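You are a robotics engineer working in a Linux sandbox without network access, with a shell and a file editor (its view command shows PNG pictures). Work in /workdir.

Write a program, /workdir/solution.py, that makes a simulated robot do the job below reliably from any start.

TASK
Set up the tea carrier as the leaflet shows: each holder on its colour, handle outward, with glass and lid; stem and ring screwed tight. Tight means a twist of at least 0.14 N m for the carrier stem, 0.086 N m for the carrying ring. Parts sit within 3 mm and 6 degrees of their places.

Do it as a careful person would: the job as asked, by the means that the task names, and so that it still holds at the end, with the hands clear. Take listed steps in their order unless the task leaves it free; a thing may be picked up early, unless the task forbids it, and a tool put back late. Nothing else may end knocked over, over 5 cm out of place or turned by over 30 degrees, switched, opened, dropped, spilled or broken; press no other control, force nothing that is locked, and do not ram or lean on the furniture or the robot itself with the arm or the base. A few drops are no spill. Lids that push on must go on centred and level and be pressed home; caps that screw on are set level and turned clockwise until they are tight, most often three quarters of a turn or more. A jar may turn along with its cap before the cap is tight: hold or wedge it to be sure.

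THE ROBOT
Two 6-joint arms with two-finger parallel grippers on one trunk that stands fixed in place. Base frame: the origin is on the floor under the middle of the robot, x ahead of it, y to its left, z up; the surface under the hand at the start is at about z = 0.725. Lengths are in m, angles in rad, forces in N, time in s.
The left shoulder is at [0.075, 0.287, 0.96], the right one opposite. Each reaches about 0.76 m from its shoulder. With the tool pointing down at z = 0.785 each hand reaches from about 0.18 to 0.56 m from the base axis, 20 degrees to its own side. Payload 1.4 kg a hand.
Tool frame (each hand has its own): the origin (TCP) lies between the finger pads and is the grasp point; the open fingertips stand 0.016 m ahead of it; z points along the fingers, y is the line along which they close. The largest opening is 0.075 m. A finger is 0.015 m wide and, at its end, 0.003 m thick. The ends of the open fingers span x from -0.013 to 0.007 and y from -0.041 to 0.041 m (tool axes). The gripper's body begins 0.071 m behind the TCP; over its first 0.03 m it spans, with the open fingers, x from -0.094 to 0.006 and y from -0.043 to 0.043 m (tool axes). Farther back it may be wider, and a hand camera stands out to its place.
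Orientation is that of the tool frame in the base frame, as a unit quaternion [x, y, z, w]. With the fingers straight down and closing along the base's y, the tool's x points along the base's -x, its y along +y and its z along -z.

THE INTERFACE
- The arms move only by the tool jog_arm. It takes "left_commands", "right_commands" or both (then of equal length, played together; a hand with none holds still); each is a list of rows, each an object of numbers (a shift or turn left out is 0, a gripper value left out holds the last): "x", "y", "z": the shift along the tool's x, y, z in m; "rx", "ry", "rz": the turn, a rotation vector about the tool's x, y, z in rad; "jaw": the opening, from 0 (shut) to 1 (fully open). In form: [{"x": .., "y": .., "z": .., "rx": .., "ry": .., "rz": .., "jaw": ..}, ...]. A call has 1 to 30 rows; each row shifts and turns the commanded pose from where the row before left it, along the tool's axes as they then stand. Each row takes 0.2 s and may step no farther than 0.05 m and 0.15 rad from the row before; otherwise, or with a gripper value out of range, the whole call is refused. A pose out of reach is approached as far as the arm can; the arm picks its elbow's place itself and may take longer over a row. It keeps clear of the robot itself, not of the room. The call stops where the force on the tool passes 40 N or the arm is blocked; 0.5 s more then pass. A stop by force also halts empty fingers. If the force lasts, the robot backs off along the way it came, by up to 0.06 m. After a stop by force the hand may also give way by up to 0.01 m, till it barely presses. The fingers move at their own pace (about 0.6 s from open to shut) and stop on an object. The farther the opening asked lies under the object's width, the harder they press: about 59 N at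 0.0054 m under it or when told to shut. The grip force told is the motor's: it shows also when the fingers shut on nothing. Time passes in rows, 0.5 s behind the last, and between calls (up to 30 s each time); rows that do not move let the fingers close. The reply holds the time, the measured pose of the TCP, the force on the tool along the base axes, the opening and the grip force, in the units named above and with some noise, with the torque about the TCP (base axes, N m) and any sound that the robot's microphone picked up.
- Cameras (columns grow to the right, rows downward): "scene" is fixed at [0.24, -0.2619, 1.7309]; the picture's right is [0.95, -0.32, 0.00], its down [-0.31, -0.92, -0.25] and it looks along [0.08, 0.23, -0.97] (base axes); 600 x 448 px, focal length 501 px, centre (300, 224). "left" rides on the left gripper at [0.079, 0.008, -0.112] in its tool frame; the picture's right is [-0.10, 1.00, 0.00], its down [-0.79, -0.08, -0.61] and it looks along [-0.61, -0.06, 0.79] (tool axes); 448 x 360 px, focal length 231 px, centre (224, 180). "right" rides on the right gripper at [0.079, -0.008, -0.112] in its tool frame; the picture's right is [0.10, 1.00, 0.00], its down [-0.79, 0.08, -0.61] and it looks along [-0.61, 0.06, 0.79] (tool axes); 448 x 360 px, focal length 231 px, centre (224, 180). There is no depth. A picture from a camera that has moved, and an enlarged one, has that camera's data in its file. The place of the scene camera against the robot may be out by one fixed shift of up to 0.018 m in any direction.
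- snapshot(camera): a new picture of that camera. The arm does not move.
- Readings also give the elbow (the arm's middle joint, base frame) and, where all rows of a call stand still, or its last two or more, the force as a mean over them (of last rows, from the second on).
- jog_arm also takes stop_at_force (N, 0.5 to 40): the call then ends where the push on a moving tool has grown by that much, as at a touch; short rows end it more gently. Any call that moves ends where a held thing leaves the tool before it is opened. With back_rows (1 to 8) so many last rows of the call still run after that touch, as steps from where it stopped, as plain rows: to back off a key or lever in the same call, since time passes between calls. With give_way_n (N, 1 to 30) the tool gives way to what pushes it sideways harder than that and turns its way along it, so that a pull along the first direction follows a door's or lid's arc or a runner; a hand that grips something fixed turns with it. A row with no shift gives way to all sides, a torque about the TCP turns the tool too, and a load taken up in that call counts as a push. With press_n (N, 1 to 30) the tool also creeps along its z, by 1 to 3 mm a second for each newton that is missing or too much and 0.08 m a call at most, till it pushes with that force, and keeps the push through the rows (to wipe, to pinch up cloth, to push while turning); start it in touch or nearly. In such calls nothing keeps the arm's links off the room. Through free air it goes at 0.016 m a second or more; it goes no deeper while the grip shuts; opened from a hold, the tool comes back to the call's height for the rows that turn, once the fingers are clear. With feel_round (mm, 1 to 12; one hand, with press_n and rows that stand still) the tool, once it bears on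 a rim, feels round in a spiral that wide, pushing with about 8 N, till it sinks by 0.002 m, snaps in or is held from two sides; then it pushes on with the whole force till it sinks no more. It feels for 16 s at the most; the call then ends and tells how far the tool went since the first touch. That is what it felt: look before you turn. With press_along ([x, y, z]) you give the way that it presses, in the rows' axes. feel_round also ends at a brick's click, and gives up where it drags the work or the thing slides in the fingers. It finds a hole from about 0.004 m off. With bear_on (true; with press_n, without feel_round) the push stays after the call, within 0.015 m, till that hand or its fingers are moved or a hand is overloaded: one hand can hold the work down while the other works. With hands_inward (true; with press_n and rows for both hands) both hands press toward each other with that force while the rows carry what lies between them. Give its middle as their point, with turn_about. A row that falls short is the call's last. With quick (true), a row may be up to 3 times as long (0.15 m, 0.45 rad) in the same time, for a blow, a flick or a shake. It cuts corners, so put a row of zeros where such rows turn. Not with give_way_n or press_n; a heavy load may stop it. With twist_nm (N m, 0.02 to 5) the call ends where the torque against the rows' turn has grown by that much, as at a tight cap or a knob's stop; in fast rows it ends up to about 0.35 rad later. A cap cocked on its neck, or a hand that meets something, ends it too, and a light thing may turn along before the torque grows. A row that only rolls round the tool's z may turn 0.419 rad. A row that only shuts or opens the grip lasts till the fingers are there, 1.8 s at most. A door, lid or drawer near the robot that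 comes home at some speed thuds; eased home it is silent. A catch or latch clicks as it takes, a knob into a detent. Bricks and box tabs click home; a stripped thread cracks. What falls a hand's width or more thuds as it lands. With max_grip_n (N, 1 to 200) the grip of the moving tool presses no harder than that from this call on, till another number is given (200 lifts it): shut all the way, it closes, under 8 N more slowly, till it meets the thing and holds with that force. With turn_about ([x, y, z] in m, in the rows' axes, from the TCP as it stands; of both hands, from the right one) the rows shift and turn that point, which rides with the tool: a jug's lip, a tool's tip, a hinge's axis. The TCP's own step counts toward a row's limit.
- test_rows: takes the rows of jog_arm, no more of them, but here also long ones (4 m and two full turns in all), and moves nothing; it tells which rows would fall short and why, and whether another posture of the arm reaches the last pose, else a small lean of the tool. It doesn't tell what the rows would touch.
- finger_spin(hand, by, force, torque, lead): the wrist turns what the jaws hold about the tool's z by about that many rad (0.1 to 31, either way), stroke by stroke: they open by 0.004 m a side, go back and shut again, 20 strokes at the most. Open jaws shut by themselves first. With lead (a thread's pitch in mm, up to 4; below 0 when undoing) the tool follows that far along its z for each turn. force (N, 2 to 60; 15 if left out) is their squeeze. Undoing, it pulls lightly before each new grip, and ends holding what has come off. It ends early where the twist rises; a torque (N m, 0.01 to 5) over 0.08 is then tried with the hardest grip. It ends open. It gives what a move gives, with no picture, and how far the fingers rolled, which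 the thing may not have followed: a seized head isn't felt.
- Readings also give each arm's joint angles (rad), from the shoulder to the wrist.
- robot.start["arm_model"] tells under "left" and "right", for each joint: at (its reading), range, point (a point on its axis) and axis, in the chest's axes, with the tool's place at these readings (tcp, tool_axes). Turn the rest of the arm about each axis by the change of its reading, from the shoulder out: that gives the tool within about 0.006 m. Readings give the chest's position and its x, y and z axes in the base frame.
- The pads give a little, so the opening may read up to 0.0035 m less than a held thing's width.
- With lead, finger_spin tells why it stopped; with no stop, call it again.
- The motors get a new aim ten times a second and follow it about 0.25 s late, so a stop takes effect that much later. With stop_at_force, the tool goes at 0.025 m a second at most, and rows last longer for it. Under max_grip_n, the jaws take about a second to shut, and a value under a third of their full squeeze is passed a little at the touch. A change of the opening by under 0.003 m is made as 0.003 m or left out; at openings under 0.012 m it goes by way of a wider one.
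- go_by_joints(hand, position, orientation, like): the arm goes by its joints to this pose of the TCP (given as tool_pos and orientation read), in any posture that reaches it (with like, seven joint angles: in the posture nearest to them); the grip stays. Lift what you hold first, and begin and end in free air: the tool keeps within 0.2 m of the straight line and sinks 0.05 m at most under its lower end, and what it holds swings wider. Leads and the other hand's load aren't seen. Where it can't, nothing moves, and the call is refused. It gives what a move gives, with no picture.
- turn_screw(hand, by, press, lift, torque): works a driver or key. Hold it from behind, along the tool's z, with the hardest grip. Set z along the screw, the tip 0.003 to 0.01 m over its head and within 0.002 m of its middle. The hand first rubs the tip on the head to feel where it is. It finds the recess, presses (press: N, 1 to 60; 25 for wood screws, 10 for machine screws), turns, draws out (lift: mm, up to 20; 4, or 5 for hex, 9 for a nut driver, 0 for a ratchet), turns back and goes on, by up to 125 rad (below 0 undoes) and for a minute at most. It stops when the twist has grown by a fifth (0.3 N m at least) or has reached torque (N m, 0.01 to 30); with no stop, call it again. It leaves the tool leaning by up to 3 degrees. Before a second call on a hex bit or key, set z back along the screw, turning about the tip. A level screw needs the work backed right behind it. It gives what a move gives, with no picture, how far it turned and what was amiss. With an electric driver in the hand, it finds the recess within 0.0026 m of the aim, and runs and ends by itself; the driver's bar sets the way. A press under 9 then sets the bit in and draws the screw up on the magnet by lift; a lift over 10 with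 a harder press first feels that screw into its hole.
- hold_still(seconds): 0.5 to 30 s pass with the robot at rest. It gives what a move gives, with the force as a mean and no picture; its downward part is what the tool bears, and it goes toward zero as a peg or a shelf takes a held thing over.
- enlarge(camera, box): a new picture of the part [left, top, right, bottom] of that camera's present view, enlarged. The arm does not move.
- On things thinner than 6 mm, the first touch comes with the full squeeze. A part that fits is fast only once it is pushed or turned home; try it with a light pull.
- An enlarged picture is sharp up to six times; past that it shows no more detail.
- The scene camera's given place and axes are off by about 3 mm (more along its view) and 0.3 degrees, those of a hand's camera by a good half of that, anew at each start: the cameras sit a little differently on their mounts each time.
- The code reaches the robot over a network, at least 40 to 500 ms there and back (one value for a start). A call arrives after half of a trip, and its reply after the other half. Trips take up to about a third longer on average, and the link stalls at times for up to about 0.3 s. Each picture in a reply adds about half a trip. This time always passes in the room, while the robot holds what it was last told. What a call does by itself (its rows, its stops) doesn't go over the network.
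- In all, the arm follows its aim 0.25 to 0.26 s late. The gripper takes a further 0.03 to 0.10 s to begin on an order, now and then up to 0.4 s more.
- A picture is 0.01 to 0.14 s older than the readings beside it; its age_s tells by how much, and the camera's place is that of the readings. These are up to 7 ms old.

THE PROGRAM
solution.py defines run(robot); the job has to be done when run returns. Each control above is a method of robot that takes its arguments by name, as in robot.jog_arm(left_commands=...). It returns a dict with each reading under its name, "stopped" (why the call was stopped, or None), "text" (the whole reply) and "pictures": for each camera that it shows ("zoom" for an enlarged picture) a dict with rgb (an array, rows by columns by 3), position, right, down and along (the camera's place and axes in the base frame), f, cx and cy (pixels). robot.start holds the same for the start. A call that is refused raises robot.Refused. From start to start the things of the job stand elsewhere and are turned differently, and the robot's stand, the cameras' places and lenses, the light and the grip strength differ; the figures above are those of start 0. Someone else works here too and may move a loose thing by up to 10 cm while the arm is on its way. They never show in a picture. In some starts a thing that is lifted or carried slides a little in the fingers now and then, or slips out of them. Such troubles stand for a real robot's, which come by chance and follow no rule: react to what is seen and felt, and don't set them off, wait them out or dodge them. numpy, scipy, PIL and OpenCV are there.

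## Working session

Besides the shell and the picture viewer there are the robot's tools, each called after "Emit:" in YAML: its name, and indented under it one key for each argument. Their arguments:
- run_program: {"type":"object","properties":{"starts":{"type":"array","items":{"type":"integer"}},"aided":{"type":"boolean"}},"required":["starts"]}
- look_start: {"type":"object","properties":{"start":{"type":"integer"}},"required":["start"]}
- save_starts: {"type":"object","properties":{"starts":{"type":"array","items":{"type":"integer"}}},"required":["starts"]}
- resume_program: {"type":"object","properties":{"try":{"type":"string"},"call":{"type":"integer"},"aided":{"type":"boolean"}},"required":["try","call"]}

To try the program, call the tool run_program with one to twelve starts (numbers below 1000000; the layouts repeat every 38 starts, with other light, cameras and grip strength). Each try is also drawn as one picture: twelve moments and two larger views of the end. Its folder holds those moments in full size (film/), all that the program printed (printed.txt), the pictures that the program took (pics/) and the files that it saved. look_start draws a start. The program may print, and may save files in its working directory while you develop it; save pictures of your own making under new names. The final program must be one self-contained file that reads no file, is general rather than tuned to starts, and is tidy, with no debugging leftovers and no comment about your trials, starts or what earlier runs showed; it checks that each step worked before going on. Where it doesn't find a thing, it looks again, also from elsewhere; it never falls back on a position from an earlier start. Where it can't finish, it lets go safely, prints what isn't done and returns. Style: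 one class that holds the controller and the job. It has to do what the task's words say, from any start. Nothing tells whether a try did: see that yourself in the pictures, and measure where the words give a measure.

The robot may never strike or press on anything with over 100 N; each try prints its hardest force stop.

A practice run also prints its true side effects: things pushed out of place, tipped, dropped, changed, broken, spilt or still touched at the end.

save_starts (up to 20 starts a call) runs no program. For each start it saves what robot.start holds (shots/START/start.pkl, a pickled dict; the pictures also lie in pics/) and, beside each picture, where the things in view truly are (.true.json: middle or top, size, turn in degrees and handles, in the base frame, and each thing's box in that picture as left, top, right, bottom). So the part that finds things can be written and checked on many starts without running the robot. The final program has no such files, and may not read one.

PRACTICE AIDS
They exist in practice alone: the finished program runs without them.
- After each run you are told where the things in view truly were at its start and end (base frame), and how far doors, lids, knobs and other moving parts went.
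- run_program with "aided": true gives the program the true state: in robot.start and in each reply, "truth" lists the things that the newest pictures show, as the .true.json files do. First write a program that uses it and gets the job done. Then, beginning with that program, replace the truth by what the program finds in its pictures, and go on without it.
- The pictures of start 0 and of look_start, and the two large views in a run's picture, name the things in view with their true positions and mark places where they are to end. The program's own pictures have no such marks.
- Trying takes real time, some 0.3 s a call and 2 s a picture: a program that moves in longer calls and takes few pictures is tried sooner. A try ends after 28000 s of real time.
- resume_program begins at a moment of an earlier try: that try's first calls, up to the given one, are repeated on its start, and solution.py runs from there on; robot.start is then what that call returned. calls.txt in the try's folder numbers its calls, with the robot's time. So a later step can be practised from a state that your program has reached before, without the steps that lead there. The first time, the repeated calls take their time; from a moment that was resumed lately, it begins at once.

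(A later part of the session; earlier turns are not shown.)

```bash
cd /workdir && cat src/i_job.py src/z_end.py src/g_survey.py
```

```text
    # ------------------------------------------------------------ the steps of the leaflet

    def judge(self, part):
        """Marks a part as done if it shows on its seat. After a few tries the whole tolerance is granted."""
        pose = inv(part.seat) @ self.pose(part, self.tray)
        turn = change_between(np.eye(4), pose if part.kind == "holder" else aligned(pose[:3, 2]))[3:]
        misfit = max(norm(pose[:3, 3]) / (3 * MM), norm(turn) / (6 * DEGREE))
        part.found = part.support > 0
        part.done = part.found and misfit < (1 if part.kind in THREADS else np.interp(part.tries, (2, 5), (0.6, 1)))
        self.say("JUDGED", part.name, part.done, round(part.support, 2), brief(pose), round(misfit, 2)) #DEV

    def carry_out(self, move):
        """Makes a planned move, unless a close look at the part calls for a new plan."""
        arm, part = move.arm, move.part
        self.say("PLAN", part.name, arm.name, move.cost, move.sort, np.degrees(np.arccos(-(self.pose(part) @ move.grasp)[2, 2]))) #DEV
        if move.cost == np.inf:
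            part.found = False
            raise RuntimeError("no hand can bring the %s to its place" % part.name)
        if not self.approach(arm, part, move.grasp, 0.0 if move.sort == "drag" else part.grip.wide):
            return
        if move.sort == "drag":
            return self.drag(arm, part, move.grasp, move.goal)
        threaded = self.on_thread(part)
        self.take(arm, part, move.grasp)
        if not threaded:
            self.lift(arm)
            if move.sort == "relay":
                return self.set_down(arm, part, move.goal)
            self.insert(arm, part, shift(THREADS[part.kind].start * UP) @ move.goal if part.kind in THREADS else move.goal)
        part.tries += 1
        if part.kind in THREADS:
            self.screw(arm, part)
        else:
            self.release(arm, self.tray)
            part.pose[2, 3] = part.seat[2, 3]
        self.rise(arm, RISE)
        view = self.view_of(arm, part)
        self.watch_tray(view)
        self.fit_turn(view, part, 30)
        self.judge(part)

    def inspect(self, kind):
        """Looks at the tray from several sides: judges the parts of a kind anew, and checks that the others are there."""
        placed = [part for part in self.parts if part.done]
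        fresh = [part for part in placed if part.kind == kind]
        supports, exposures = np.zeros((2, len(placed)))
        for part in fresh:
            self.loosen(part, spreads(1, 1, 1, 1))
        for view in self.views_round(moved(self.pose(self.tray), SEAT_HEIGHTS[kind] * MM * UP), 3):
            self.watch_tray(view)
            supports = np.maximum(supports, [part.support for part in placed])
            exposures += [len(self.trace(view, part).points) for part in placed]
            for part in fresh:
                self.fit_turn(view, part, 30)
        for part, part.support, exposure in zip(placed, supports, exposures):
            if part.kind == kind:
                self.judge(part)
            elif exposure > 250 and not part.support:
                self.say("MISSING", part.name, exposure) #DEV
                part.found = part.done = False

    def still_holds(self, arm):
        """Whether the load is still between the fingers, and shows there."""
        self.jog(arm, [], 0.0)
        try:
            self.watch_load(arm, self.picture(arm))
        except RuntimeError:
            return False
        return arm.opening > 2 * MM

    def let_go(self):
        """Sets down what a hand still holds, opens it and takes it up."""
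        for arm in self.arms:
            part = arm.held
            if part and self.still_holds(arm):
                self.lift(arm)
                goals = (self.free_spots(part)[:, None] @ spin(2, YAWS) @ part.grip.rest).reshape(1, -1, 4, 4)
                costs = self.grasp_costs(arm, part, goals @ self.pose(arm, part), part.grip.loose, RISE)
                self.set_down(arm, part, goals[0, np.argmin(costs + 10 * norm((goals - self.pose(part))[..., :2, 3], axis=-1))])
            elif part:
                self.reset(part, None, self.pose(part), np.zeros(6))
                arm.held, part.found = None, False
            if not arm.parked:
                if arm.opening > 2 * MM and self.reply[arm.name + "_grip_force"] > 5:
                    self.jog(arm, [], arm.opening + 0.025)
                if self.clearance(arm, self.true_joints(arm)[None], arm.opening, self.obstacles()) < 0.03:
                    self.jog(arm, self.way_up(arm, RISE))

    def next_parts(self, parts):
        """Those of the parts that come next: of the earliest step, and first any that lie astray on the tray."""
        todo = [part for part in parts if part.kind == parts[0].kind]
        return [part for part in todo if norm(self.pose(part, self.tray)[:2, 3]) < 0.12] or todo

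    def complete(self, kind):
        """Does one step of the leaflet and inspects it. After a mishap it lets go, looks anew and goes on."""
        step = [k for k, part in enumerate(self.parts) if part.kind == kind]
        parts, troubled = self.parts[:step[-1] + 1], False
        for _ in range(4 * len(step) + 12):
            try:
                if troubled:
                    self.let_go()
                    self.find_tray(self.arms[0])
                    self.inspect(kind)
                    troubled = False
                for part in self.parts:
                    if not part.found:
                        self.find(part)
                todo = [part for part in parts if not part.done]
                if todo:
                    self.carry_out(self.plan(self.next_parts(todo)))
                else:
                    self.inspect(kind)
                    if all(part.done for part in parts):
                        return
            except (RuntimeError, self.robot.Refused) as mishap:
                print("Mishap:", mishap)
                self.say("MISHAP", mishap) #DEV
                for arm in self.arms:
                    arm.snags.append(self.pose(arm))
                troubled = True
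        raise LookupError("the step with the %s could not be finished" % kind)

    def get_bearings(self):
        if self.tray.found: return #DEV
        for arm in self.arms:
            self.find_tray(arm)
            self.calibrate(arm)
        self.survey()

    def work(self):
        self.get_bearings()
        for kind in SEAT_HEIGHTS:
            self.checkpoint(kind) #DEV
            if all(part.done for part in self.parts if part.kind == kind): continue #DEV
            self.complete(kind)

    def withdraw(self):
        self.let_go()
        for arm in self.arms:
            self.park(arm)

    def run(self):
        for phase in (self.work, self.withdraw):
            try:
                phase()
            except (RuntimeError, LookupError, self.robot.Refused) as mishap:
                print("Stopped:", mishap)
                self.say("STOPPED", traceback.format_exc()) #DEV
        print("Not done:", ", ".join(part.name for part in self.parts if not part.done) or "nothing")



def run(robot):
    TeaCarrierJob(robot).run()
    # ------------------------------------------------------------ finding things

    def overview(self, arm, point):
        """A view from high above of the table round the point."""
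        options = self.vantages(arm, point, (0.33, 0.38, 0.43, 0.5), lowest=0.22)
        cost = options.slant + 0.3 * abs(options.joints[:, 5]) + 3 * options.distance + 99 * (options.tools[:, 0, 3] > 0.5)
        if not len(cost) or cost.min() > 99:
            return None
        self.travel(arm, options.joints[cost.argmin()])
        whole = Item(pose=self.pose(arm.camera), f=arm.lens.f, centre=arm.lens.centre)
        return self.picture(arm, project(whole, point), 2)

    def views_round(self, point, count):
        """Yields views of a point from sides as different as can be, by the arm that is nearer."""
        arm = min(self.arms, key=lambda arm: norm(point - SHOULDERS[arm.name]))
        options, sights = self.vantages(arm, point, (0.33, 0.38, 0.44), lowest=0.2), [-UP]
        for _ in range(min(count, len(options.joints))):
            apart = norm(options.sight[:, None] - sights, axis=2).min(1)
            best = np.argmax(apart - 1.5 * np.maximum(options.slant - 0.45, 0) - options.distance)
            sights.append(options.sight[best])
            self.travel(arm, options.joints[best])
            yield self.look_at(arm, point, 0.25)

    def on_tray(self):
        return [thing for thing in self.known() if thing is self.tray or thing.parent is self.tray]

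    def find_tray(self, arm):
        """Finds the tray by its red, green and blue sockets or near where it was, and corrects the estimate on it."""
        for x, y in [self.pose(self.tray)[:2, 3], (0.28, 0), (0.52, 0), (0.4, -0.2), (0.4, 0.2), (0.25, -0.2), (0.25, 0.2)]:
            view = self.overview(arm, np.array([x, y, TABLE]))
            pose, saved = view and tray_by_colour(view), (self.state.copy(), self.covariance.copy())
            if pose is not None:
                if not self.tray.found:
                    self.reset(self.tray, None, pose, spreads(30, 0.2, 0.1, 10))
                self.suggest(self.tray, arm.camera, pose, spreads(4, 20, 10, 4))
            elif not (view and self.tray.found and any(part.done for part in self.parts)):
                continue
            if self.follow(view, [self.tray], self.tray, np.zeros(6), 12, 0):
                self.tray.found = True
                return
            self.state, self.covariance = saved
        raise RuntimeError("the tray was not found")

    def calibrate(self, arm):
        """Looks at the tray from postures as different as can be."""
        visited, good = [self.true_joints(arm)], 0
        while good < 7:
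            if len(visited) > 14:
                raise RuntimeError("the %s camera does not show the tray" % arm.name)
            middle = self.pose(self.tray)[:3, 3]
            options = self.vantages(arm, middle, (0.3, 0.34, 0.4), lowest=0.21)
            apart = norm((options.joints[:, None] - visited) * [2, 1, 1, 1, 2, 0.6], axis=2).min(1)
            apart -= 2 * np.maximum(apart - 0.4 - 0.4 * good, 0) + 9 * (options.tools[:, 0, 3] > 0.5) + 9 * (options.slant > 0.8)
            visited.append(options.joints[apart.argmax()])
            self.travel(arm, visited[-1])
            good += self.follow(self.look_at(arm, middle, 0.25), [self.tray], self.tray, np.zeros(6), 12, 0)

    def survey(self):
        """Looks over the whole table for the leaflet and the parts."""
        views, low, high = [], np.array([0.1, -0.6]), np.array([0.86, 0.6])
        for arm in self.arms:
            for k, y in enumerate(np.sign(SHOULDERS[arm.name][1]) * np.array([0.085, 0.285, 0.485])):
                views += [self.overview(arm, np.array([x, y, TABLE])) for x in (0.22, 0.39, 0.56, 0.73)[::(-1) ** k]]
        views = [view for view in views if view]
        foot = leaflet_foot(from_above(views, low, high, 0)[0], low, self.pose(self.tray)[:3, 3])
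        if foot is not None:
            self.leaflet.pose, self.leaflet.found = foot, True
        self.recognise(views, self.parts, low, high, 0.3)
        for part in self.parts:
            part.found = part.merit > 0.5
        self.footings = [self.pose(thing)[:2, 3] for thing in self.known() if thing is not self.leaflet]

    def evidence(self, views, part, poses):
        """The one of several poses close together at which the views show the part best, and how well they do."""
        total, count = np.zeros(len(poses)), np.full(len(poses), 30)
        corners = moved(poses[0], surface_points(SOLIDS[part.kind]))
        for view in views:
            if sample(view.free, project(view, corners)).mean() > 0.25:
                screens, scale = self.screens(view, part, poses[0]), view.f / norm(poses[0][:3, 3] - view.pose[:3, 3])
                for k, pose in enumerate(poses):
                    edges = edges_in_view(view, part.kind, pose, screens)
                    if len(edges.points) >= 15:
                        total[k] += len(edges.points) * best_offset(view, *pixels_of(view, edges, pose), MM * scale)[1]
                        count[k] += len(edges.points)
        best = np.argmax(total - 0.3 * count)
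        return Item(pose=poses[best], merit=total[best] / count[best])

    def register(self, part, pose, spread):
        """Notes a part as found at a pose in the room."""
        part.found, part.grip = True, LYING_RING if part is self.ring and pose[2, 2] < 0.7 else GRIPS[part.kind]
        self.reset(part, None, pose, spread)

    def recognise(self, views, parts, low, high, least):
        """Looks in the views for parts as they stand on the table between two corners. Their merit tells how they fit."""
        levels = {}
        for part in sorted(parts, key=lambda part: list(LOOKS).index(part.kind)):
            look, part.merit = LOOKS[part.kind], 0.0
            levels = {z: levels.get(z) or from_above(views, low, high, z * MM) for z in {z for _, z in look.circles}}
            coat = cv2.filter2D(painted(levels[look.coat[1]][0], part.paint), -1, circle_kernel(look.coat[0])[0])
            score = sum(circle_score(levels[z][1], r) for r, z in look.circles) / len(look.circles) * np.minimum(0.2 + 1.3 * coat, 1)
            others = self.obstacles(self.block if part is self.stem else part)
            taken = distance_to(others, level_grid(low, high, 4 * MM, 5 * MM)) < 0.012
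            score[cv2.resize(taken.astype(np.uint8), None, fx=4, fy=4)[:score.shape[0], :score.shape[1]] > 0] = 0
            for cell in peaks(score, 4, 12):
                if score[cell[::-1]] > max(0.15, 0.7 * score.max()):
                    fit = self.evidence(views, part, shift(np.r_[low + MM * np.array(cell), TABLE]) @ ATTITUDES.get(part.kind, TURNS[:1]))
                    merit = (2 * fit.merit + score[cell[::-1]]) / 3
                    self.say(part.name, cell, score[cell[::-1]], merit) #DEV
                    if merit > max(part.merit, least):
                        part.merit = merit
                        self.register(part, fit.pose, spreads(3, 0.3, 0.3, 4) + spreads(0, 2, 3, 0) * (part.kind in THREADS))
            if part is self.stem and part.found:
                self.block.pose, self.block.found = shift(np.r_[moved(part.pose, 0.035 * UP)[:2], TABLE]), True

    def unexplained(self, view, part):
        """The view without the leaflet's print and the edges of other things, and with a map of the part's paint."""
        edges = view.edges.copy()
        for thing in self.known():
            trace = thing is not part and thing.kind in SHAPES and self.trace(view, thing)
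            if trace and len(trace.points) >= 15:
                pixels, normals = pixels_of(view, trace, self.pose(thing))
                pixels, along = pixels + best_offset(view, pixels, normals, 2)[0], 3.5 * normals[:, ::-1] * [-1, 1]
                cv2.polylines(edges, np.round(np.stack([pixels - along, pixels + along], 1)).astype(np.int32), False, (0, 0), 2)
        if self.leaflet.found:
            sheet = moved(self.pose(self.leaflet) @ LEAFLET_SLOPE, np.array(list(product((0.01, 0.15), (-0.2, 0.2), [0]))))
            cv2.fillConvexPoly(edges, cv2.convexHull(project(view, sheet).astype(np.int32)), (0, 0))
        paint = cv2.dilate(cv2.blur(painted(view.tone, part.paint), (5, 5)), np.ones((15, 15)))
        return Item(**{**vars(view), "edges": edges, "paint": np.maximum(paint, 0.4 * (part.paint == "clear"))})

    def seek(self, point):
        """Looks closely round a point for the parts that were there or are missing, however they lie."""
        views, foot = list(self.views_round(point + 0.02 * UP, 4)), np.r_[point[:2], TABLE]
        near = [part for part in self.parts if part.found and not part.done and norm(self.pose(part)[:3, 3] - point) < 0.09]
        parts = [part for part in near if self.evidence(views, part, [self.pose(part)]).merit < 0.62]
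        parts += [part for part in self.parts if not part.found]
        for part in parts:
            part.found = False
        self.recognise(views, parts, foot[:2] - 0.15, foot[:2] + 0.15, 0.42)
        for part in parts:
            if part.merit < 0.56:
                bare = [self.unexplained(view, part) for view in views]
                heights = (0, 2.5 * MM, 5 * MM) if part.kind in THREADS else [0]
                seats = [self.pose(self.tray) @ shift(height * UP) @ part.seat for height in heights]
                for pose in fallen_poses(bare, part.kind, foot, self.obstacles(part)) + seats:
                    turned = part.kind == "holder" or (part is self.ring and pose[2, 2] > 0.95)
                    fit = self.evidence(bare, part, pose @ TURNS[:None if turned else 1])
                    self.say("FALLEN", part.name, brief(fit.pose), round(fit.merit, 2), round(part.merit, 2)) #DEV
                    if fit.merit > max(part.merit + 0.08, LEAST_FALLEN[part.kind]):
                        part.merit = fit.merit - 0.08
                        self.register(part, fit.pose, spreads(3, 3, 5, 5))
            self.say("SOUGHT", part.name, part.found, round(part.merit, 2), brief(self.pose(part))) #DEV

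    def find(self, part):
        """Seeks a part where it last was and at its seat, and then all over the table."""
        last, seat = self.pose(part)[:3, 3], (self.pose(self.tray) @ part.seat)[:3, 3]
        for spots in ([np.r_[last[:2], TABLE], seat], product((0.25, 0.42, 0.59, 0.75), np.linspace(-0.45, 0.45, 6), [TABLE])):
            for spot in sorted(map(np.array, spots), key=lambda spot: norm(spot - last)):
                self.seek(spot)
                if part.found:
                    return
        raise LookupError("the %s was not found" % part.name)
```

```bash
cd /workdir && cat src/e_filter.py
```

```text
# ---------------------------------------------------------------- the job

def spreads(across, height, lean, yaw):
    """Standard deviations of a pose, from mm and degrees."""
    return np.array([across * MM, across * MM, height * MM, lean * DEGREE, lean * DEGREE, yaw * DEGREE])


# Spread of each joint's error: offset, give per N m, half its play, and what varies with posture.
JOINT_ERRORS = DEGREE * np.array([[1.5, 1.5, 1.5, 3.0, 3.0, 3.0], [0.0, 0.1, 0.15, 0.6, 0.6, 0.3],
                                  [0.15, 0.03, 0.03, 0.05, 0.1, 0.1], [0.04, 0.05, 0.07, 0.08, 0.08, 0.08]])
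WIDEST = 0.075
ROUGH, FINE = (8, 6, 4, 3, 2, 1.5, 1, 1), (3, 2, 1.5, 1, 1)
SIGHT = np.array([-np.sin(0.28), 0, np.cos(0.28)])


class TeaCarrierJob:
    def __init__(self, robot):
        self.robot, self.random = robot, np.random.default_rng(0)
        self.state, self.covariance = np.zeros(0), np.zeros((0, 0))
        self.arms = [self.add_arm(name) for name in SHOULDERS]
        self.note(robot.start)
        for arm in self.arms:
            picture = robot.start["pictures"][arm.name]
            arm.lens = Item(f=picture["f"], centre=np.array([picture["cx"], picture["cy"]]),
                            size=np.array(np.shape(picture["rgb"])[1::-1]))
            arm.camera = self.add_frame(arm, inv(arm.reading) @ camera_pose(picture), spreads(1.5, 1.5, 0.2, 0.2))
            arm.grip = self.add_frame(arm, np.eye(4), np.zeros(6))
        self.things, self.footings = [], []
        self.tray, self.leaflet, self.block = map(self.add_thing, ("tray", "leaflet", "block"))
        self.parts = []
        for kind, height in SEAT_HEIGHTS.items():
            seats = zip(COLOURS, SOCKETS) if kind in ("holder", "glass", "lid") else [(None, np.eye(4))]
            self.parts += [self.add_thing(kind, colour, shift(height * MM * UP) @ seat) for colour, seat in seats]
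        self.stem, self.ring = self.parts[15], self.parts[18]

    # ------------------------------------------------------------ estimate

    def add_unknowns(self, spread):
        self.state = np.r_[self.state, 0 * spread]
        self.covariance = block_diag(self.covariance, np.diag(spread ** 2))
        return slice(len(self.state) - len(spread), len(self.state))

    def add_frame(self, parent, pose, spread, **more):
        return Item(parent=parent, pose=pose, slot=self.add_unknowns(spread), joints=None, **more)

    def add_arm(self, name):
        return Item(name=name, parent=self.add_frame(None, shift(SHOULDERS[name]), spreads(4, 4, 0.3, 0.1)),
                    slot=self.add_unknowns(JOINT_ERRORS.ravel()), joints=None, play=np.zeros(6), held=None, parked=False, snags=[])

    def add_thing(self, kind, colour=None, seat=None):
        thing = self.add_frame(None, shift((0.4, 0, TABLE)), np.zeros(6), kind=kind, seat=seat, grip=GRIPS.get(kind),
                               paint=kind in LOOKS and (LOOKS[kind].coat[2] or colour), found=False, done=False,
                               support=0.0, tries=0, name="%s for the %s place" % (kind, colour) if colour else kind)
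        self.things.append(thing)
        return thing

    def known(self):
        return [thing for thing in self.things if thing.found]

    def reset(self, frame, parent, pose, spread):
        """Starts afresh on a frame's pose, which is given relative to the parent."""
        frame.parent, frame.pose = parent, pose
        self.state[frame.slot] = self.covariance[frame.slot] = self.covariance[:, frame.slot] = 0
        self.loosen(frame, spread)

    def loosen(self, frame, spread):
        self.covariance[frame.slot, frame.slot] += np.diag(spread ** 2)

    @staticmethod
    def error_terms(arm, joints):
        return np.hstack([np.eye(6), np.diag(gravity_torques(joints)), np.diag(arm.play), np.eye(6)])

    def pose(self, frame, within=None):
        """A frame's pose in the room or within another frame. An arm's frame is its tool."""
        if frame is None:
            return np.eye(4)
        own = nudged(frame.pose, self.state[frame.slot]) if frame.joints is None else links(self.true_joints(frame))[-1]
        pose = self.pose(frame.parent) @ own
        return pose if within is None else inv(self.pose(within)) @ pose

    def twist_slope(self, frame):
        """How a frame's twist in the room depends on the unknowns."""
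        if frame is None:
            return np.zeros((6, len(self.state)))
        above, slope = self.pose(frame.parent), self.twist_slope(frame.parent)
        if frame.joints is None:
            axes = above[:3, :3]
            slope[:, frame.slot] = np.block([[axes, np.cross(self.pose(frame)[:3, 3], axes.T).T], [0 * axes, axes]])
        else:
            slope[:, frame.slot] = joint_twists(above @ links(self.true_joints(frame))) @ frame.terms
        return slope

    def slope_between(self, frame, other):
        """How the frame's shift and turn against the other depend on the unknowns."""
        slope = self.twist_slope(frame) - self.twist_slope(other)
        slope[:3] += np.cross(slope[3:].T, self.pose(frame)[:3, 3]).T
        return slope

    def suggest(self, frame, other, pose, spread):
        """Corrects the estimate by word that the frame, as judged from the other, has this pose in the room."""
        slope = self.slope_between(frame, other)
        link = self.covariance @ slope.T
        gain = link @ inv(slope @ link + np.diag(spread ** 2))
        self.state += gain @ change_between(self.pose(frame), pose)
        self.covariance -= gain @ link.T

    def note(self, reply):
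        """Takes in the readings of a reply."""
        self.reply = reply
        for arm in self.arms:
            arm.reading = shift(reply[arm.name + "_tool_pos"])
            arm.reading[:3, :3] = Rotation.from_quat(reply[arm.name + "_orientation"]).as_matrix()
            arm.opening = reply[arm.name + "_opening"]
            joints = joints_for(inv(arm.parent.pose) @ arm.reading)
            step = joints - (joints if arm.joints is None else arm.joints)
            arm.play = np.clip(arm.play + step / [0.002, 0.01, 0.01, 0.01, 0.01, 0.01], -1, 1)
            arm.joints, arm.terms = joints, self.error_terms(arm, joints)
            kept, varying = np.exp(-norm(step) / 0.3), np.arange(arm.slot.stop - 6, arm.slot.stop)
            self.state[varying] *= kept
            self.covariance[varying] *= kept
            self.covariance[:, varying] *= kept
            self.covariance[varying, varying] += (1 - kept ** 2) * JOINT_ERRORS[-1] ** 2

    # ------------------------------------------------------------ seeing

    def picture(self, arm, middle=None, zoom=1.0):
        """A view from the arm's camera, enlarged round the pixel middle."""
        if zoom < 1.1:
            return self.make_view(arm, self.robot.snapshot(camera=arm.name)["pictures"][arm.name])
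        half = arm.lens.size / zoom / 2
        middle = np.clip(middle, half, arm.lens.size - half)
        reply = self.robot.enlarge(camera=arm.name, box=np.r_[middle - half, middle + half].tolist())
        return self.make_view(arm, reply["pictures"]["zoom"])

    def make_view(self, arm, picture):
        tone = cv2.GaussianBlur(np.sqrt(np.asarray(picture["rgb"], np.float32) / 255), (0, 0), 0.7)
        view = Item(arm=arm, tone=tone, f=picture["f"], centre=np.array([picture["cx"], picture["cy"]]) - 0.5,
                    pose=self.pose(arm.camera, arm), free=np.zeros(tone.shape[:2], np.uint8))
        view.free[3:-3, 3:-3] = 1
        for hull in gripper_hulls(arm.opening):
            margins = np.vstack([hull + 1.5 * MM * side for side in np.r_[np.eye(3), -np.eye(3)]])
            cv2.fillConvexPoly(view.free, cv2.convexHull(project(view, margins).astype(np.int32)), 0)
        view.edges = edge_directions(tone, 0.008) * view.free[..., None]
        view.pose = self.pose(arm.camera)
        return view

    def screens(self, view, thing, pose):
        """The opaque bodies of other things that may stand between the camera and the thing at this pose."""
        eye, corners = view.pose[:3, 3], moved(pose, surface_points(SOLIDS[thing.kind]))
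        bodies = [Item(**{**vars(body), "pose": place @ body.pose}) for other in self.known() if other is not thing
                  for place in [self.pose(other)] for body in SHAPES.get(other.kind, ()) if not body.clear]
        return [body for body in bodies if may_hide(body, corners, eye)]

    def trace(self, view, thing):
        pose = self.pose(thing)
        return Item(thing=thing, **vars(edges_in_view(view, thing.kind, pose, self.screens(view, thing, pose))))

    def lay_over(self, view, trace):
        """Puts a trace where the present estimate has it in the picture."""
        trace.pose = self.pose(trace.thing)
        trace.slope = self.slope_between(trace.thing, view.arm.camera)
        trace.range = norm(trace.pose[:3, 3] - view.pose[:3, 3])
        trace.pixels, trace.normals = pixels_of(view, trace, trace.pose)

    def weigh(self, view, trace, offset, spread):
        """What the picture's edges tell about a trace's pose: information, pull, and the noise of the whole."""
        found, weight = nearest_edges(view, trace.pixels + offset, trace.normals, spread)
        trace.support = np.mean(weight * np.exp(-0.5 * found ** 2))
        weight = weight / np.hypot(1, found / spread) / (0.7 + spread)
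        points = moved(trace.pose, trace.points)
        local = moved(inv(view.pose), points)
        gradient = np.c_[trace.normals, -(trace.normals * local[:, :2]).sum(1) / local[:, 2]] * view.f / local[:, 2:]
        gradient = gradient @ view.pose[:3, :3].T
        rows = np.c_[gradient, np.cross(points - trace.pose[:3, 3], gradient)] * weight[:, None]
        size = points.std(0).max() + MM
        depth = (trace.pose[:3, 3] - view.pose[:3, 3]) * 0.1 * MM / size
        noise = np.diag(np.repeat([0.1 * MM, 0.15 * MM / size], 3) ** 2)
        noise[:3, :3] += np.outer(depth, depth)
        return rows.T @ rows, rows.T @ ((found + trace.normals @ offset) * weight), noise

    def guess(self, view, thing):
        """A random state that the estimate allows, as far as it bears on the thing's place in the view."""
        slope = self.slope_between(thing, view.arm.camera)
        link = self.covariance @ slope.T
        root = np.linalg.cholesky(slope @ link + 1e-8 * np.eye(6))
        return self.state + link @ inv(root.T) @ self.random.normal(0, 1.4, 6)

    def match(self, view, things, rounds, guess):
        """Corrects the estimate by a view, begun from a guess. Each thing's support tells how well it shows."""
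        before, self.state = self.state, guess
        view.pose = self.pose(view.arm.camera)
        for thing in things:
            thing.support = 0.0
        traces = [trace for trace in (self.trace(view, thing) for thing in things) if len(trace.points) >= 15]
        for count, spread in enumerate(rounds if traces else ()):
            facts = []
            for trace in traces:
                self.lay_over(view, trace)
                offset = np.zeros(2)
                if count == 0:
                    doubt = np.sqrt(np.trace(trace.slope[:3] @ self.covariance @ trace.slope[:3].T) / 2)
                    offset = best_offset(view, trace.pixels, trace.normals, doubt * view.f / trace.range + 0.5)[0]
                facts.append(self.weigh(view, trace, offset, spread))
            slope = np.vstack([trace.slope for trace in traces])
            informations, pulls, noises = zip(*facts)
            information, link = block_diag(*informations), self.covariance @ slope.T
            gain = link @ inv(np.eye(len(slope)) + information @ (slope @ link + block_diag(*noises)))
            self.state = before + gain @ (np.concatenate(pulls) + information @ slope @ (self.state - before))
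            view.pose = self.pose(view.arm.camera)
        seen = [trace for trace in traces if trace.support > LEAST_SUPPORT[trace.thing.kind]]
        if not traces or len(seen) < len(traces):
            self.state = before
            traces.sort(key=lambda trace: trace.support / LEAST_SUPPORT[trace.thing.kind])
            return seen and self.match(view, [trace.thing for trace in traces[1:]], rounds, guess)
        covariance = self.covariance - gain @ information @ link.T
        self.covariance = (covariance + covariance.T) / 2
        for trace in seen:
            trace.thing.support = trace.support
        return seen

    def fit_turn(self, view, part, span):
        """Turns a part about its round body, by up to span degrees, till its handle or hub lies on edges."""
        if not part.grip.body or not part.support:
            return
        rest, pose, scores = part.grip.rest, self.pose(part), []
        turns, screens = inv(rest) @ spin(2, np.arange(-span, span) * DEGREE) @ rest, self.screens(view, part, pose)
        for row in turns.reshape(-1, 10, 4, 4):
            edges = edges_in_view(view, part.kind, pose @ row[5], screens)
            outer = norm(moved(rest, edges.points)[:, :2], axis=1) > part.grip.body
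            edges = Item(points=edges.points[outer], tangents=edges.tangents[outer])
            scores += [agreement(view, *pixels_of(view, edges, pose @ turn)) for turn in row]
        self.scores = np.array(scores) #DEV
        if max(scores) > max(0.38, 1.1 * scores[span]):
            self.say("  turned", part.name, np.argmax(scores) - span, round(max(scores), 2), round(scores[span], 2)) #DEV
            part.pose = part.pose @ turns[np.argmax(scores)]

    def follow(self, view, things, frame, spread, guesses, doubt=0.12):
        """Matches things that ride on a frame which may have shifted by about spread. Returns whether any shows.

        An outline can lock on the wrong edges, so the match is also begun from so many random guesses."""
        state, covariance, outcomes = self.state, self.covariance, []
        for count in range(2 + guesses):
            self.state, self.covariance, share = state.copy(), covariance.copy(), min(count, 1)
            self.loosen(frame, share * spread)
            seen = self.match(view, things, ROUGH if count else FINE, self.guess(view, things[0]) if count > 1 else state)
            outcomes.append(Item(worth=sum(trace.support * len(trace.points) for trace in seen) * (1 - doubt * share),
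                                 state=self.state, covariance=self.covariance, supports=[thing.support for thing in things]))
        best = max(outcomes, key=lambda outcome: outcome.worth)
        self.state, self.covariance = best.state, best.covariance
        view.pose = self.pose(view.arm.camera)
        for thing, support in zip(things, best.supports):
            thing.support = support
        return best.worth > 0
```

```bash
cd /workdir && cat src/f_moving.py; cat dev/build.py dev/sol_dev.py; grep -n "JUDGED holder\|MISHAP" runs/034_start140/printed.txt | head -40; ls runs/034_start140
```

```text
    # ------------------------------------------------------------ moving

    def true_joints(self, arm, tool=None):
        """The arm's true joint angles, now or for tool poses."""
        if tool is None:
            return arm.joints + arm.terms @ self.state[arm.slot]
        return joints_for(inv(self.pose(arm.parent)) @ tool)

    def tool_at(self, arm, joints):
        return self.pose(arm.parent) @ links(joints)[..., -1, :, :]

    def limits(self, arm):
        offsets = self.state[arm.slot][:6]
        return np.maximum(JOINT_LOW + offsets, JOINT_LOW - [1, 1, 0.1, 1, 1, 1]) + 0.035, JOINT_HIGH + offsets - 0.035

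    def slack(self, arm, joints):
        """How far the joints are within their limits."""
        low, high = self.limits(arm)
        return np.minimum(joints - low, high - joints).min(-1)

    def obstacles(self, *but):
        """The solids of all known things that no hand holds."""
        left_out = [id(thing) for thing in but + tuple(arm.held for arm in self.arms)]
        return [Item(pose=pose @ solid.pose, half=solid.half) for thing in self.known() if id(thing) not in left_out
                for pose in [self.pose(thing)] for solid in SOLIDS[thing.kind]]

    def clearance(self, arm, joints, opening, obstacles, load=None):
        """Least gap between the arm, with its load, and the table or the obstacles, for each row of joints."""
        chain = self.pose(arm.parent) @ links(joints)
        balls = gripper_balls(opening)
        if load is not None:
            points = moved(self.pose(load, arm), surface_points(SOLIDS[load.kind]))
            balls = np.vstack([balls, np.c_[points, np.zeros(len(points))]])
        points = moved(chain[:, -1], balls[:, :3])
        heights = points[..., 2] - TABLE + 0.012 * (balls[:, 3] == 0)
        gaps = np.minimum(distance_to(obstacles + STAND, points), heights) - balls[:, 3]
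        forearm = np.linspace(chain[:, 2, :3, 3], chain[:, 3, :3, 3], 7, axis=1)
        return np.minimum(gaps.min(1), distance_to(obstacles, forearm).min(1) - 0.045)

    def jog(self, arm, path, opening=None, still=1, **options):
        """Takes the arm through rows of true joint angles. Returns why it stopped, if it did."""
        aims = []
        for joints in path:
            read = joints - arm.terms @ self.state[arm.slot]
            aims.append(arm.parent.pose @ links(joints - self.error_terms(arm, read) @ self.state[arm.slot])[-1])
        rows = []
        for start, end in zip([arm.reading] + aims, aims):
            step = change_between(np.eye(4), inv(start) @ end)
            count = int(max(norm(step[:3]) / 0.048, norm(step[3:]) / 0.145)) + 1
            rows += [dict(zip(("x", "y", "z", "rx", "ry", "rz"), (step / count).tolist())) for _ in range(count)]
        rows += [{"x": 0.0} for _ in range(still)]
        if opening is not None:
            rows[0]["jaw"] = float(np.clip(opening / WIDEST, 0, 1))
        for first in range(0, len(rows), 30):
            self.note(self.robot.jog_arm(**{arm.name + "_commands": rows[first:first + 30]}, **options))
            if self.reply["stopped"]:
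                break
        return self.reply["stopped"]

    def move(self, arm, path, **options):
        if self.jog(arm, path, **options):
            raise RuntimeError("the %s arm was stopped: %s" % (arm.name, self.reply["stopped"]))

    def line(self, arm, goal, step=0.015):
        """Joint rows along the straight line from where the tool is to the goal."""
        start = self.pose(arm)
        change = change_between(start, goal)
        count = int(max(norm(change[:3]) / step, norm(change[3:]) / 0.1)) + 1
        return self.true_joints(arm, np.array([nudged(start, change * (k + 1) / count) for k in range(count)]))

    def way_up(self, arm, height):
        """Joint rows that take the tool straight up. It leans outward as far as the arm's limits demand."""
        now, heights = self.true_joints(arm), np.linspace(0, height, int(abs(height) / (6 * MM)) + 2)
        tools = [nudged(self.pose(arm), np.r_[0, 0, 0, lean * heading(now[0] - np.pi / 2)]) for lean in np.arange(0, 0.5, 0.01)]
        joints = self.true_joints(arm, shift(np.outer(heights, UP))[:, None] @ tools)
        return joints[range(len(heights)), (self.slack(arm, joints) > min(self.slack(arm, now), 0) - 0.005).argmax(1)][1:]

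    def rise(self, arm, height):
        self.move(arm, self.way_up(arm, height))

    def rise_clear(self, arm, least, opening):
        """Rises by least or more, till the hand at that opening and its load are clear of the things round them."""
        rows = np.vstack([self.true_joints(arm), self.way_up(arm, 0.09)])
        high_enough = np.linspace(0, 0.09, len(rows)) >= least
        last = np.argmax(np.minimum(self.clearance(arm, rows, opening, self.obstacles(), arm.held), 0.012) + high_enough)
        if last:
            self.move(arm, rows[1:last + 1])

    def through(self, arm, stations):
        """Joint rows that pass the stations, evenly and with short steps of the tool."""
        rows = []
        for start, end in zip(stations, stations[1:]):
            tools = self.tool_at(arm, np.linspace(start, end, 5))
            length = norm(np.diff(tools[:, :3, 3], axis=0), axis=1).sum()
            rows += list(np.linspace(start, end, int(max(length / 0.025, abs(end - start).max() / 0.11)) + 2)[1:])
        return np.array(rows)

    def low_way(self, arm, ends, obstacles):
        """Stations between two postures, along which the load stays as low as the things beneath it allow."""
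        first, last = self.tool_at(arm, ends)[:, :3, 3]
        count = int(max(norm((last - first)[:2]) / 0.02, abs(ends[1] - ends[0]).max() / 0.15)) + 3
        tools = self.tool_at(arm, np.linspace(*ends, count))
        tools[:, :3, 3] = np.linspace(first, last, count)
        heights = self.clearance_below(arm, tools)
        aside, height = np.array(list(product(np.linspace(-0.06, 0.06, 7), np.arange(LOW, max(heights.max(), 0.11) + 0.04, 0.013)))).T
        offsets = np.outer(aside, unit(np.cross(UP, last - first))) + np.outer(height, UP)
        joints = self.true_joints(arm, shift(offsets - heights[:, None, None] * UP) @ tools[:, None])
        gaps = self.clearance(arm, joints.reshape(-1, 6), arm.opening, obstacles, arm.held).reshape(count, -1)
        costs = height + 20 * np.maximum(0.02 - gaps, 0) + 9 * (self.slack(arm, joints) < 0)
        costs[[0, -1]] += 99 * abs(aside) + 3 * abs(height - heights[[0, -1], None])
        steps, origins = 60 * ((offsets[:, None] - offsets) ** 2).sum(-1), []
        for k in range(1, count):
            origins.append((costs[k - 1] + steps).argmin(1))
            costs[k] += (costs[k - 1] + steps).min(1)
        cells = [costs[-1].argmin()]
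        for origin in origins[::-1]:
            cells.insert(0, origin[cells[0]])
        self.say("  low", (height[cells] * 1e3).round().astype(int), (aside[cells] * 100).round().astype(int), round(gaps[range(count), cells].min() * 1e3)) #DEV
        return joints[range(count), cells]

    def route(self, arm, goal):
        """A free way to the goal's joint angles: low with a load, else up, across and down, else bent at random."""
        start, obstacles = self.true_joints(arm), self.obstacles()
        ends = np.array([start, goal])
        least = min(self.clearance(arm, ends, arm.opening, obstacles, arm.held).min() - 2 * MM, 0.012)

        def judged(stations):
            stations = np.clip(stations, *self.limits(arm))
            rows = self.through(arm, [start, *stations, goal])
            gaps = self.clearance(arm, np.vstack([rows, (rows[1:] + rows[:-1]) / 2]), arm.opening, obstacles, arm.held)
            cost = (np.maximum(0.025 - gaps, 0) ** 2).sum() * 1e4 + 3e3 * max(least - gaps.min(), 0) + 0.05 * len(rows)
            return Item(stations=stations, rows=rows, cost=cost, gap=gaps.min())

        tools = self.tool_at(arm, ends)
        heights, ways = self.clearance_below(arm, tools), [self.low_way(arm, ends, obstacles)] if arm.held else []
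        if heights.min() > 0.1 or norm(tools[0, :2, 3] - tools[1, :2, 3]) < 0.04:
            ways.append(np.array([(start + goal) / 2]))
        for back, height in product((0, 0.06, 0.14), (0.085, 0.11, 0.14, 0.2, 0.25)):
            raised = shift(np.outer(np.maximum(height - heights, 0), UP)) @ tools
            ways.append(self.true_joints(arm, np.r_[raised, shift(-back * heading(ends[:, 0])) @ raised][[0, 2, 3, 1]]))
        best = judged(ways[0])
        for count in range(1, 500):
            if best.gap > least:
                break
            bend = self.random.normal(0, 0.15, best.stations.shape) * (self.random.random(best.stations.shape) < 0.15)
            best = min(best, judged(ways[count] if count < len(ways) else best.stations + bend), key=lambda way: way.cost)
        if count > len(ways) or (arm.held and count > 1): self.say("ROUTE", count, best.gap, least) #DEV
        if best.gap < min(least, 3 * MM):
            raise RuntimeError("no free way for the %s arm" % arm.name)
        return best.rows

    def clearance_below(self, arm, tools):
        """Height over the table of the lowest point of the gripper and its load."""
        points = gripper_balls(arm.opening)
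        lowest = (moved(tools, points[:, :3])[..., 2] - points[:, 3]).min(-1)
        if arm.held:
            load = moved(self.pose(arm.held, arm), surface_points(SOLIDS[arm.held.kind]))
            lowest = np.minimum(lowest, moved(tools, load)[..., 2].min(-1))
        return lowest - TABLE

    def travel(self, arm, goal, opening=0.0):
        """Goes to the goal's joint angles, once the other arm is out of the way. An empty hand opens that far."""
        for other in self.arms:
            if other is not arm:
                self.park(other)
        arm.parked = False
        before = arm.opening
        if not arm.held and abs(before - opening) > 3 * MM:
            self.rise_clear(arm, 0, opening)
            self.jog(arm, [], opening)
            if arm.opening > 1.1 * opening + 1.5 * MM:
                self.jog(arm, [], max(before, arm.opening + 0.01))
                self.rise(arm, LOW)
                raise RuntimeError("something is between the %s fingers" % arm.name)
        self.move(arm, self.route(arm, goal))

    def park(self, arm):
        if not arm.parked:
            outward = np.sign(SHOULDERS[arm.name][1]) * 0.9
            rest = shift(SHOULDERS[arm.name] + 0.25 * heading(outward) + 0.06 * UP) @ pointing(outward, 0)
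            self.jog(arm, self.route(arm, self.true_joints(arm, rest)), still=0)
            arm.parked = True

    def vantages(self, arm, point, distances, lowest=0.1):
        """Postures from which the camera sees the point past the fingers, with the view's slant and length."""
        toward = bearing(point - SHOULDERS[arm.name])
        yaw, tilt, distance = np.array(list(product(toward + np.linspace(-1.8, 1.8, 13), np.arange(-0.45, 1, 0.15), distances))).T
        tools = pointing(yaw, tilt)
        sight = tools[:, :3, :3] @ SIGHT
        tools = shift(point - distance[:, None] * sight) @ tools @ shift(-arm.camera.pose[:3, 3])
        joints = self.true_joints(arm, tools)
        keep = (self.slack(arm, joints) > 0.05) & (self.clearance_below(arm, tools) > lowest)
        if keep.any():
            keep[keep] = self.clearance(arm, joints[keep], arm.opening, self.obstacles(), arm.held) > 0.025
        return Item(joints=joints[keep], tools=tools[keep], sight=sight[keep], slant=np.arccos(-sight[keep, 2]), distance=distance[keep])

    def look_at(self, arm, point, breadth):
        """A view, from where the arm is, that shows about that breadth round the point."""
        whole = Item(pose=self.pose(arm.camera), f=arm.lens.f, centre=arm.lens.centre)
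        pixels = project(whole, point + breadth / 2 * np.r_[np.eye(3), -np.eye(3)])
        zoom = min((arm.lens.size / np.ptp(pixels, axis=0)).min(), 6)
        return self.picture(arm, (pixels.min(0) + pixels.max(0)) / 2, zoom)

import glob,re
s=''.join(open(f).read() for f in sorted(glob.glob('/workdir/src/*.py')))
open('/workdir/tea.py','w').write(s)
c=''.join(l for l in s.splitlines(True) if not l.rstrip().endswith('#DEV'))
assert 'DEV' not in c and 'self.say' not in c
compile(c,'clean','exec');open('/workdir/clean.py','w').write(c)
import sys
sys.path.insert(0,'/workdir/dev')
from wrap import *
def run(robot):
    J=Dev(Counter(robot));t0=time.time()
    try: J.run()
    except Exception: J.say(traceback.format_exc());print(traceback.format_exc()[-400:])
    print('real %.0f cpu %.0f calls %d'%(time.time()-t0,time.process_time(),J.robot.n))
calls.txt
cp_bowl.pkl
cp_cover.pkl
cp_glass.pkl
cp_holder.pkl
cp_lid.pkl
cp_ring.pkl
cp_stem.pkl
film
film.png
log.txt
over
pics
printed.txt
solution.py
views
```

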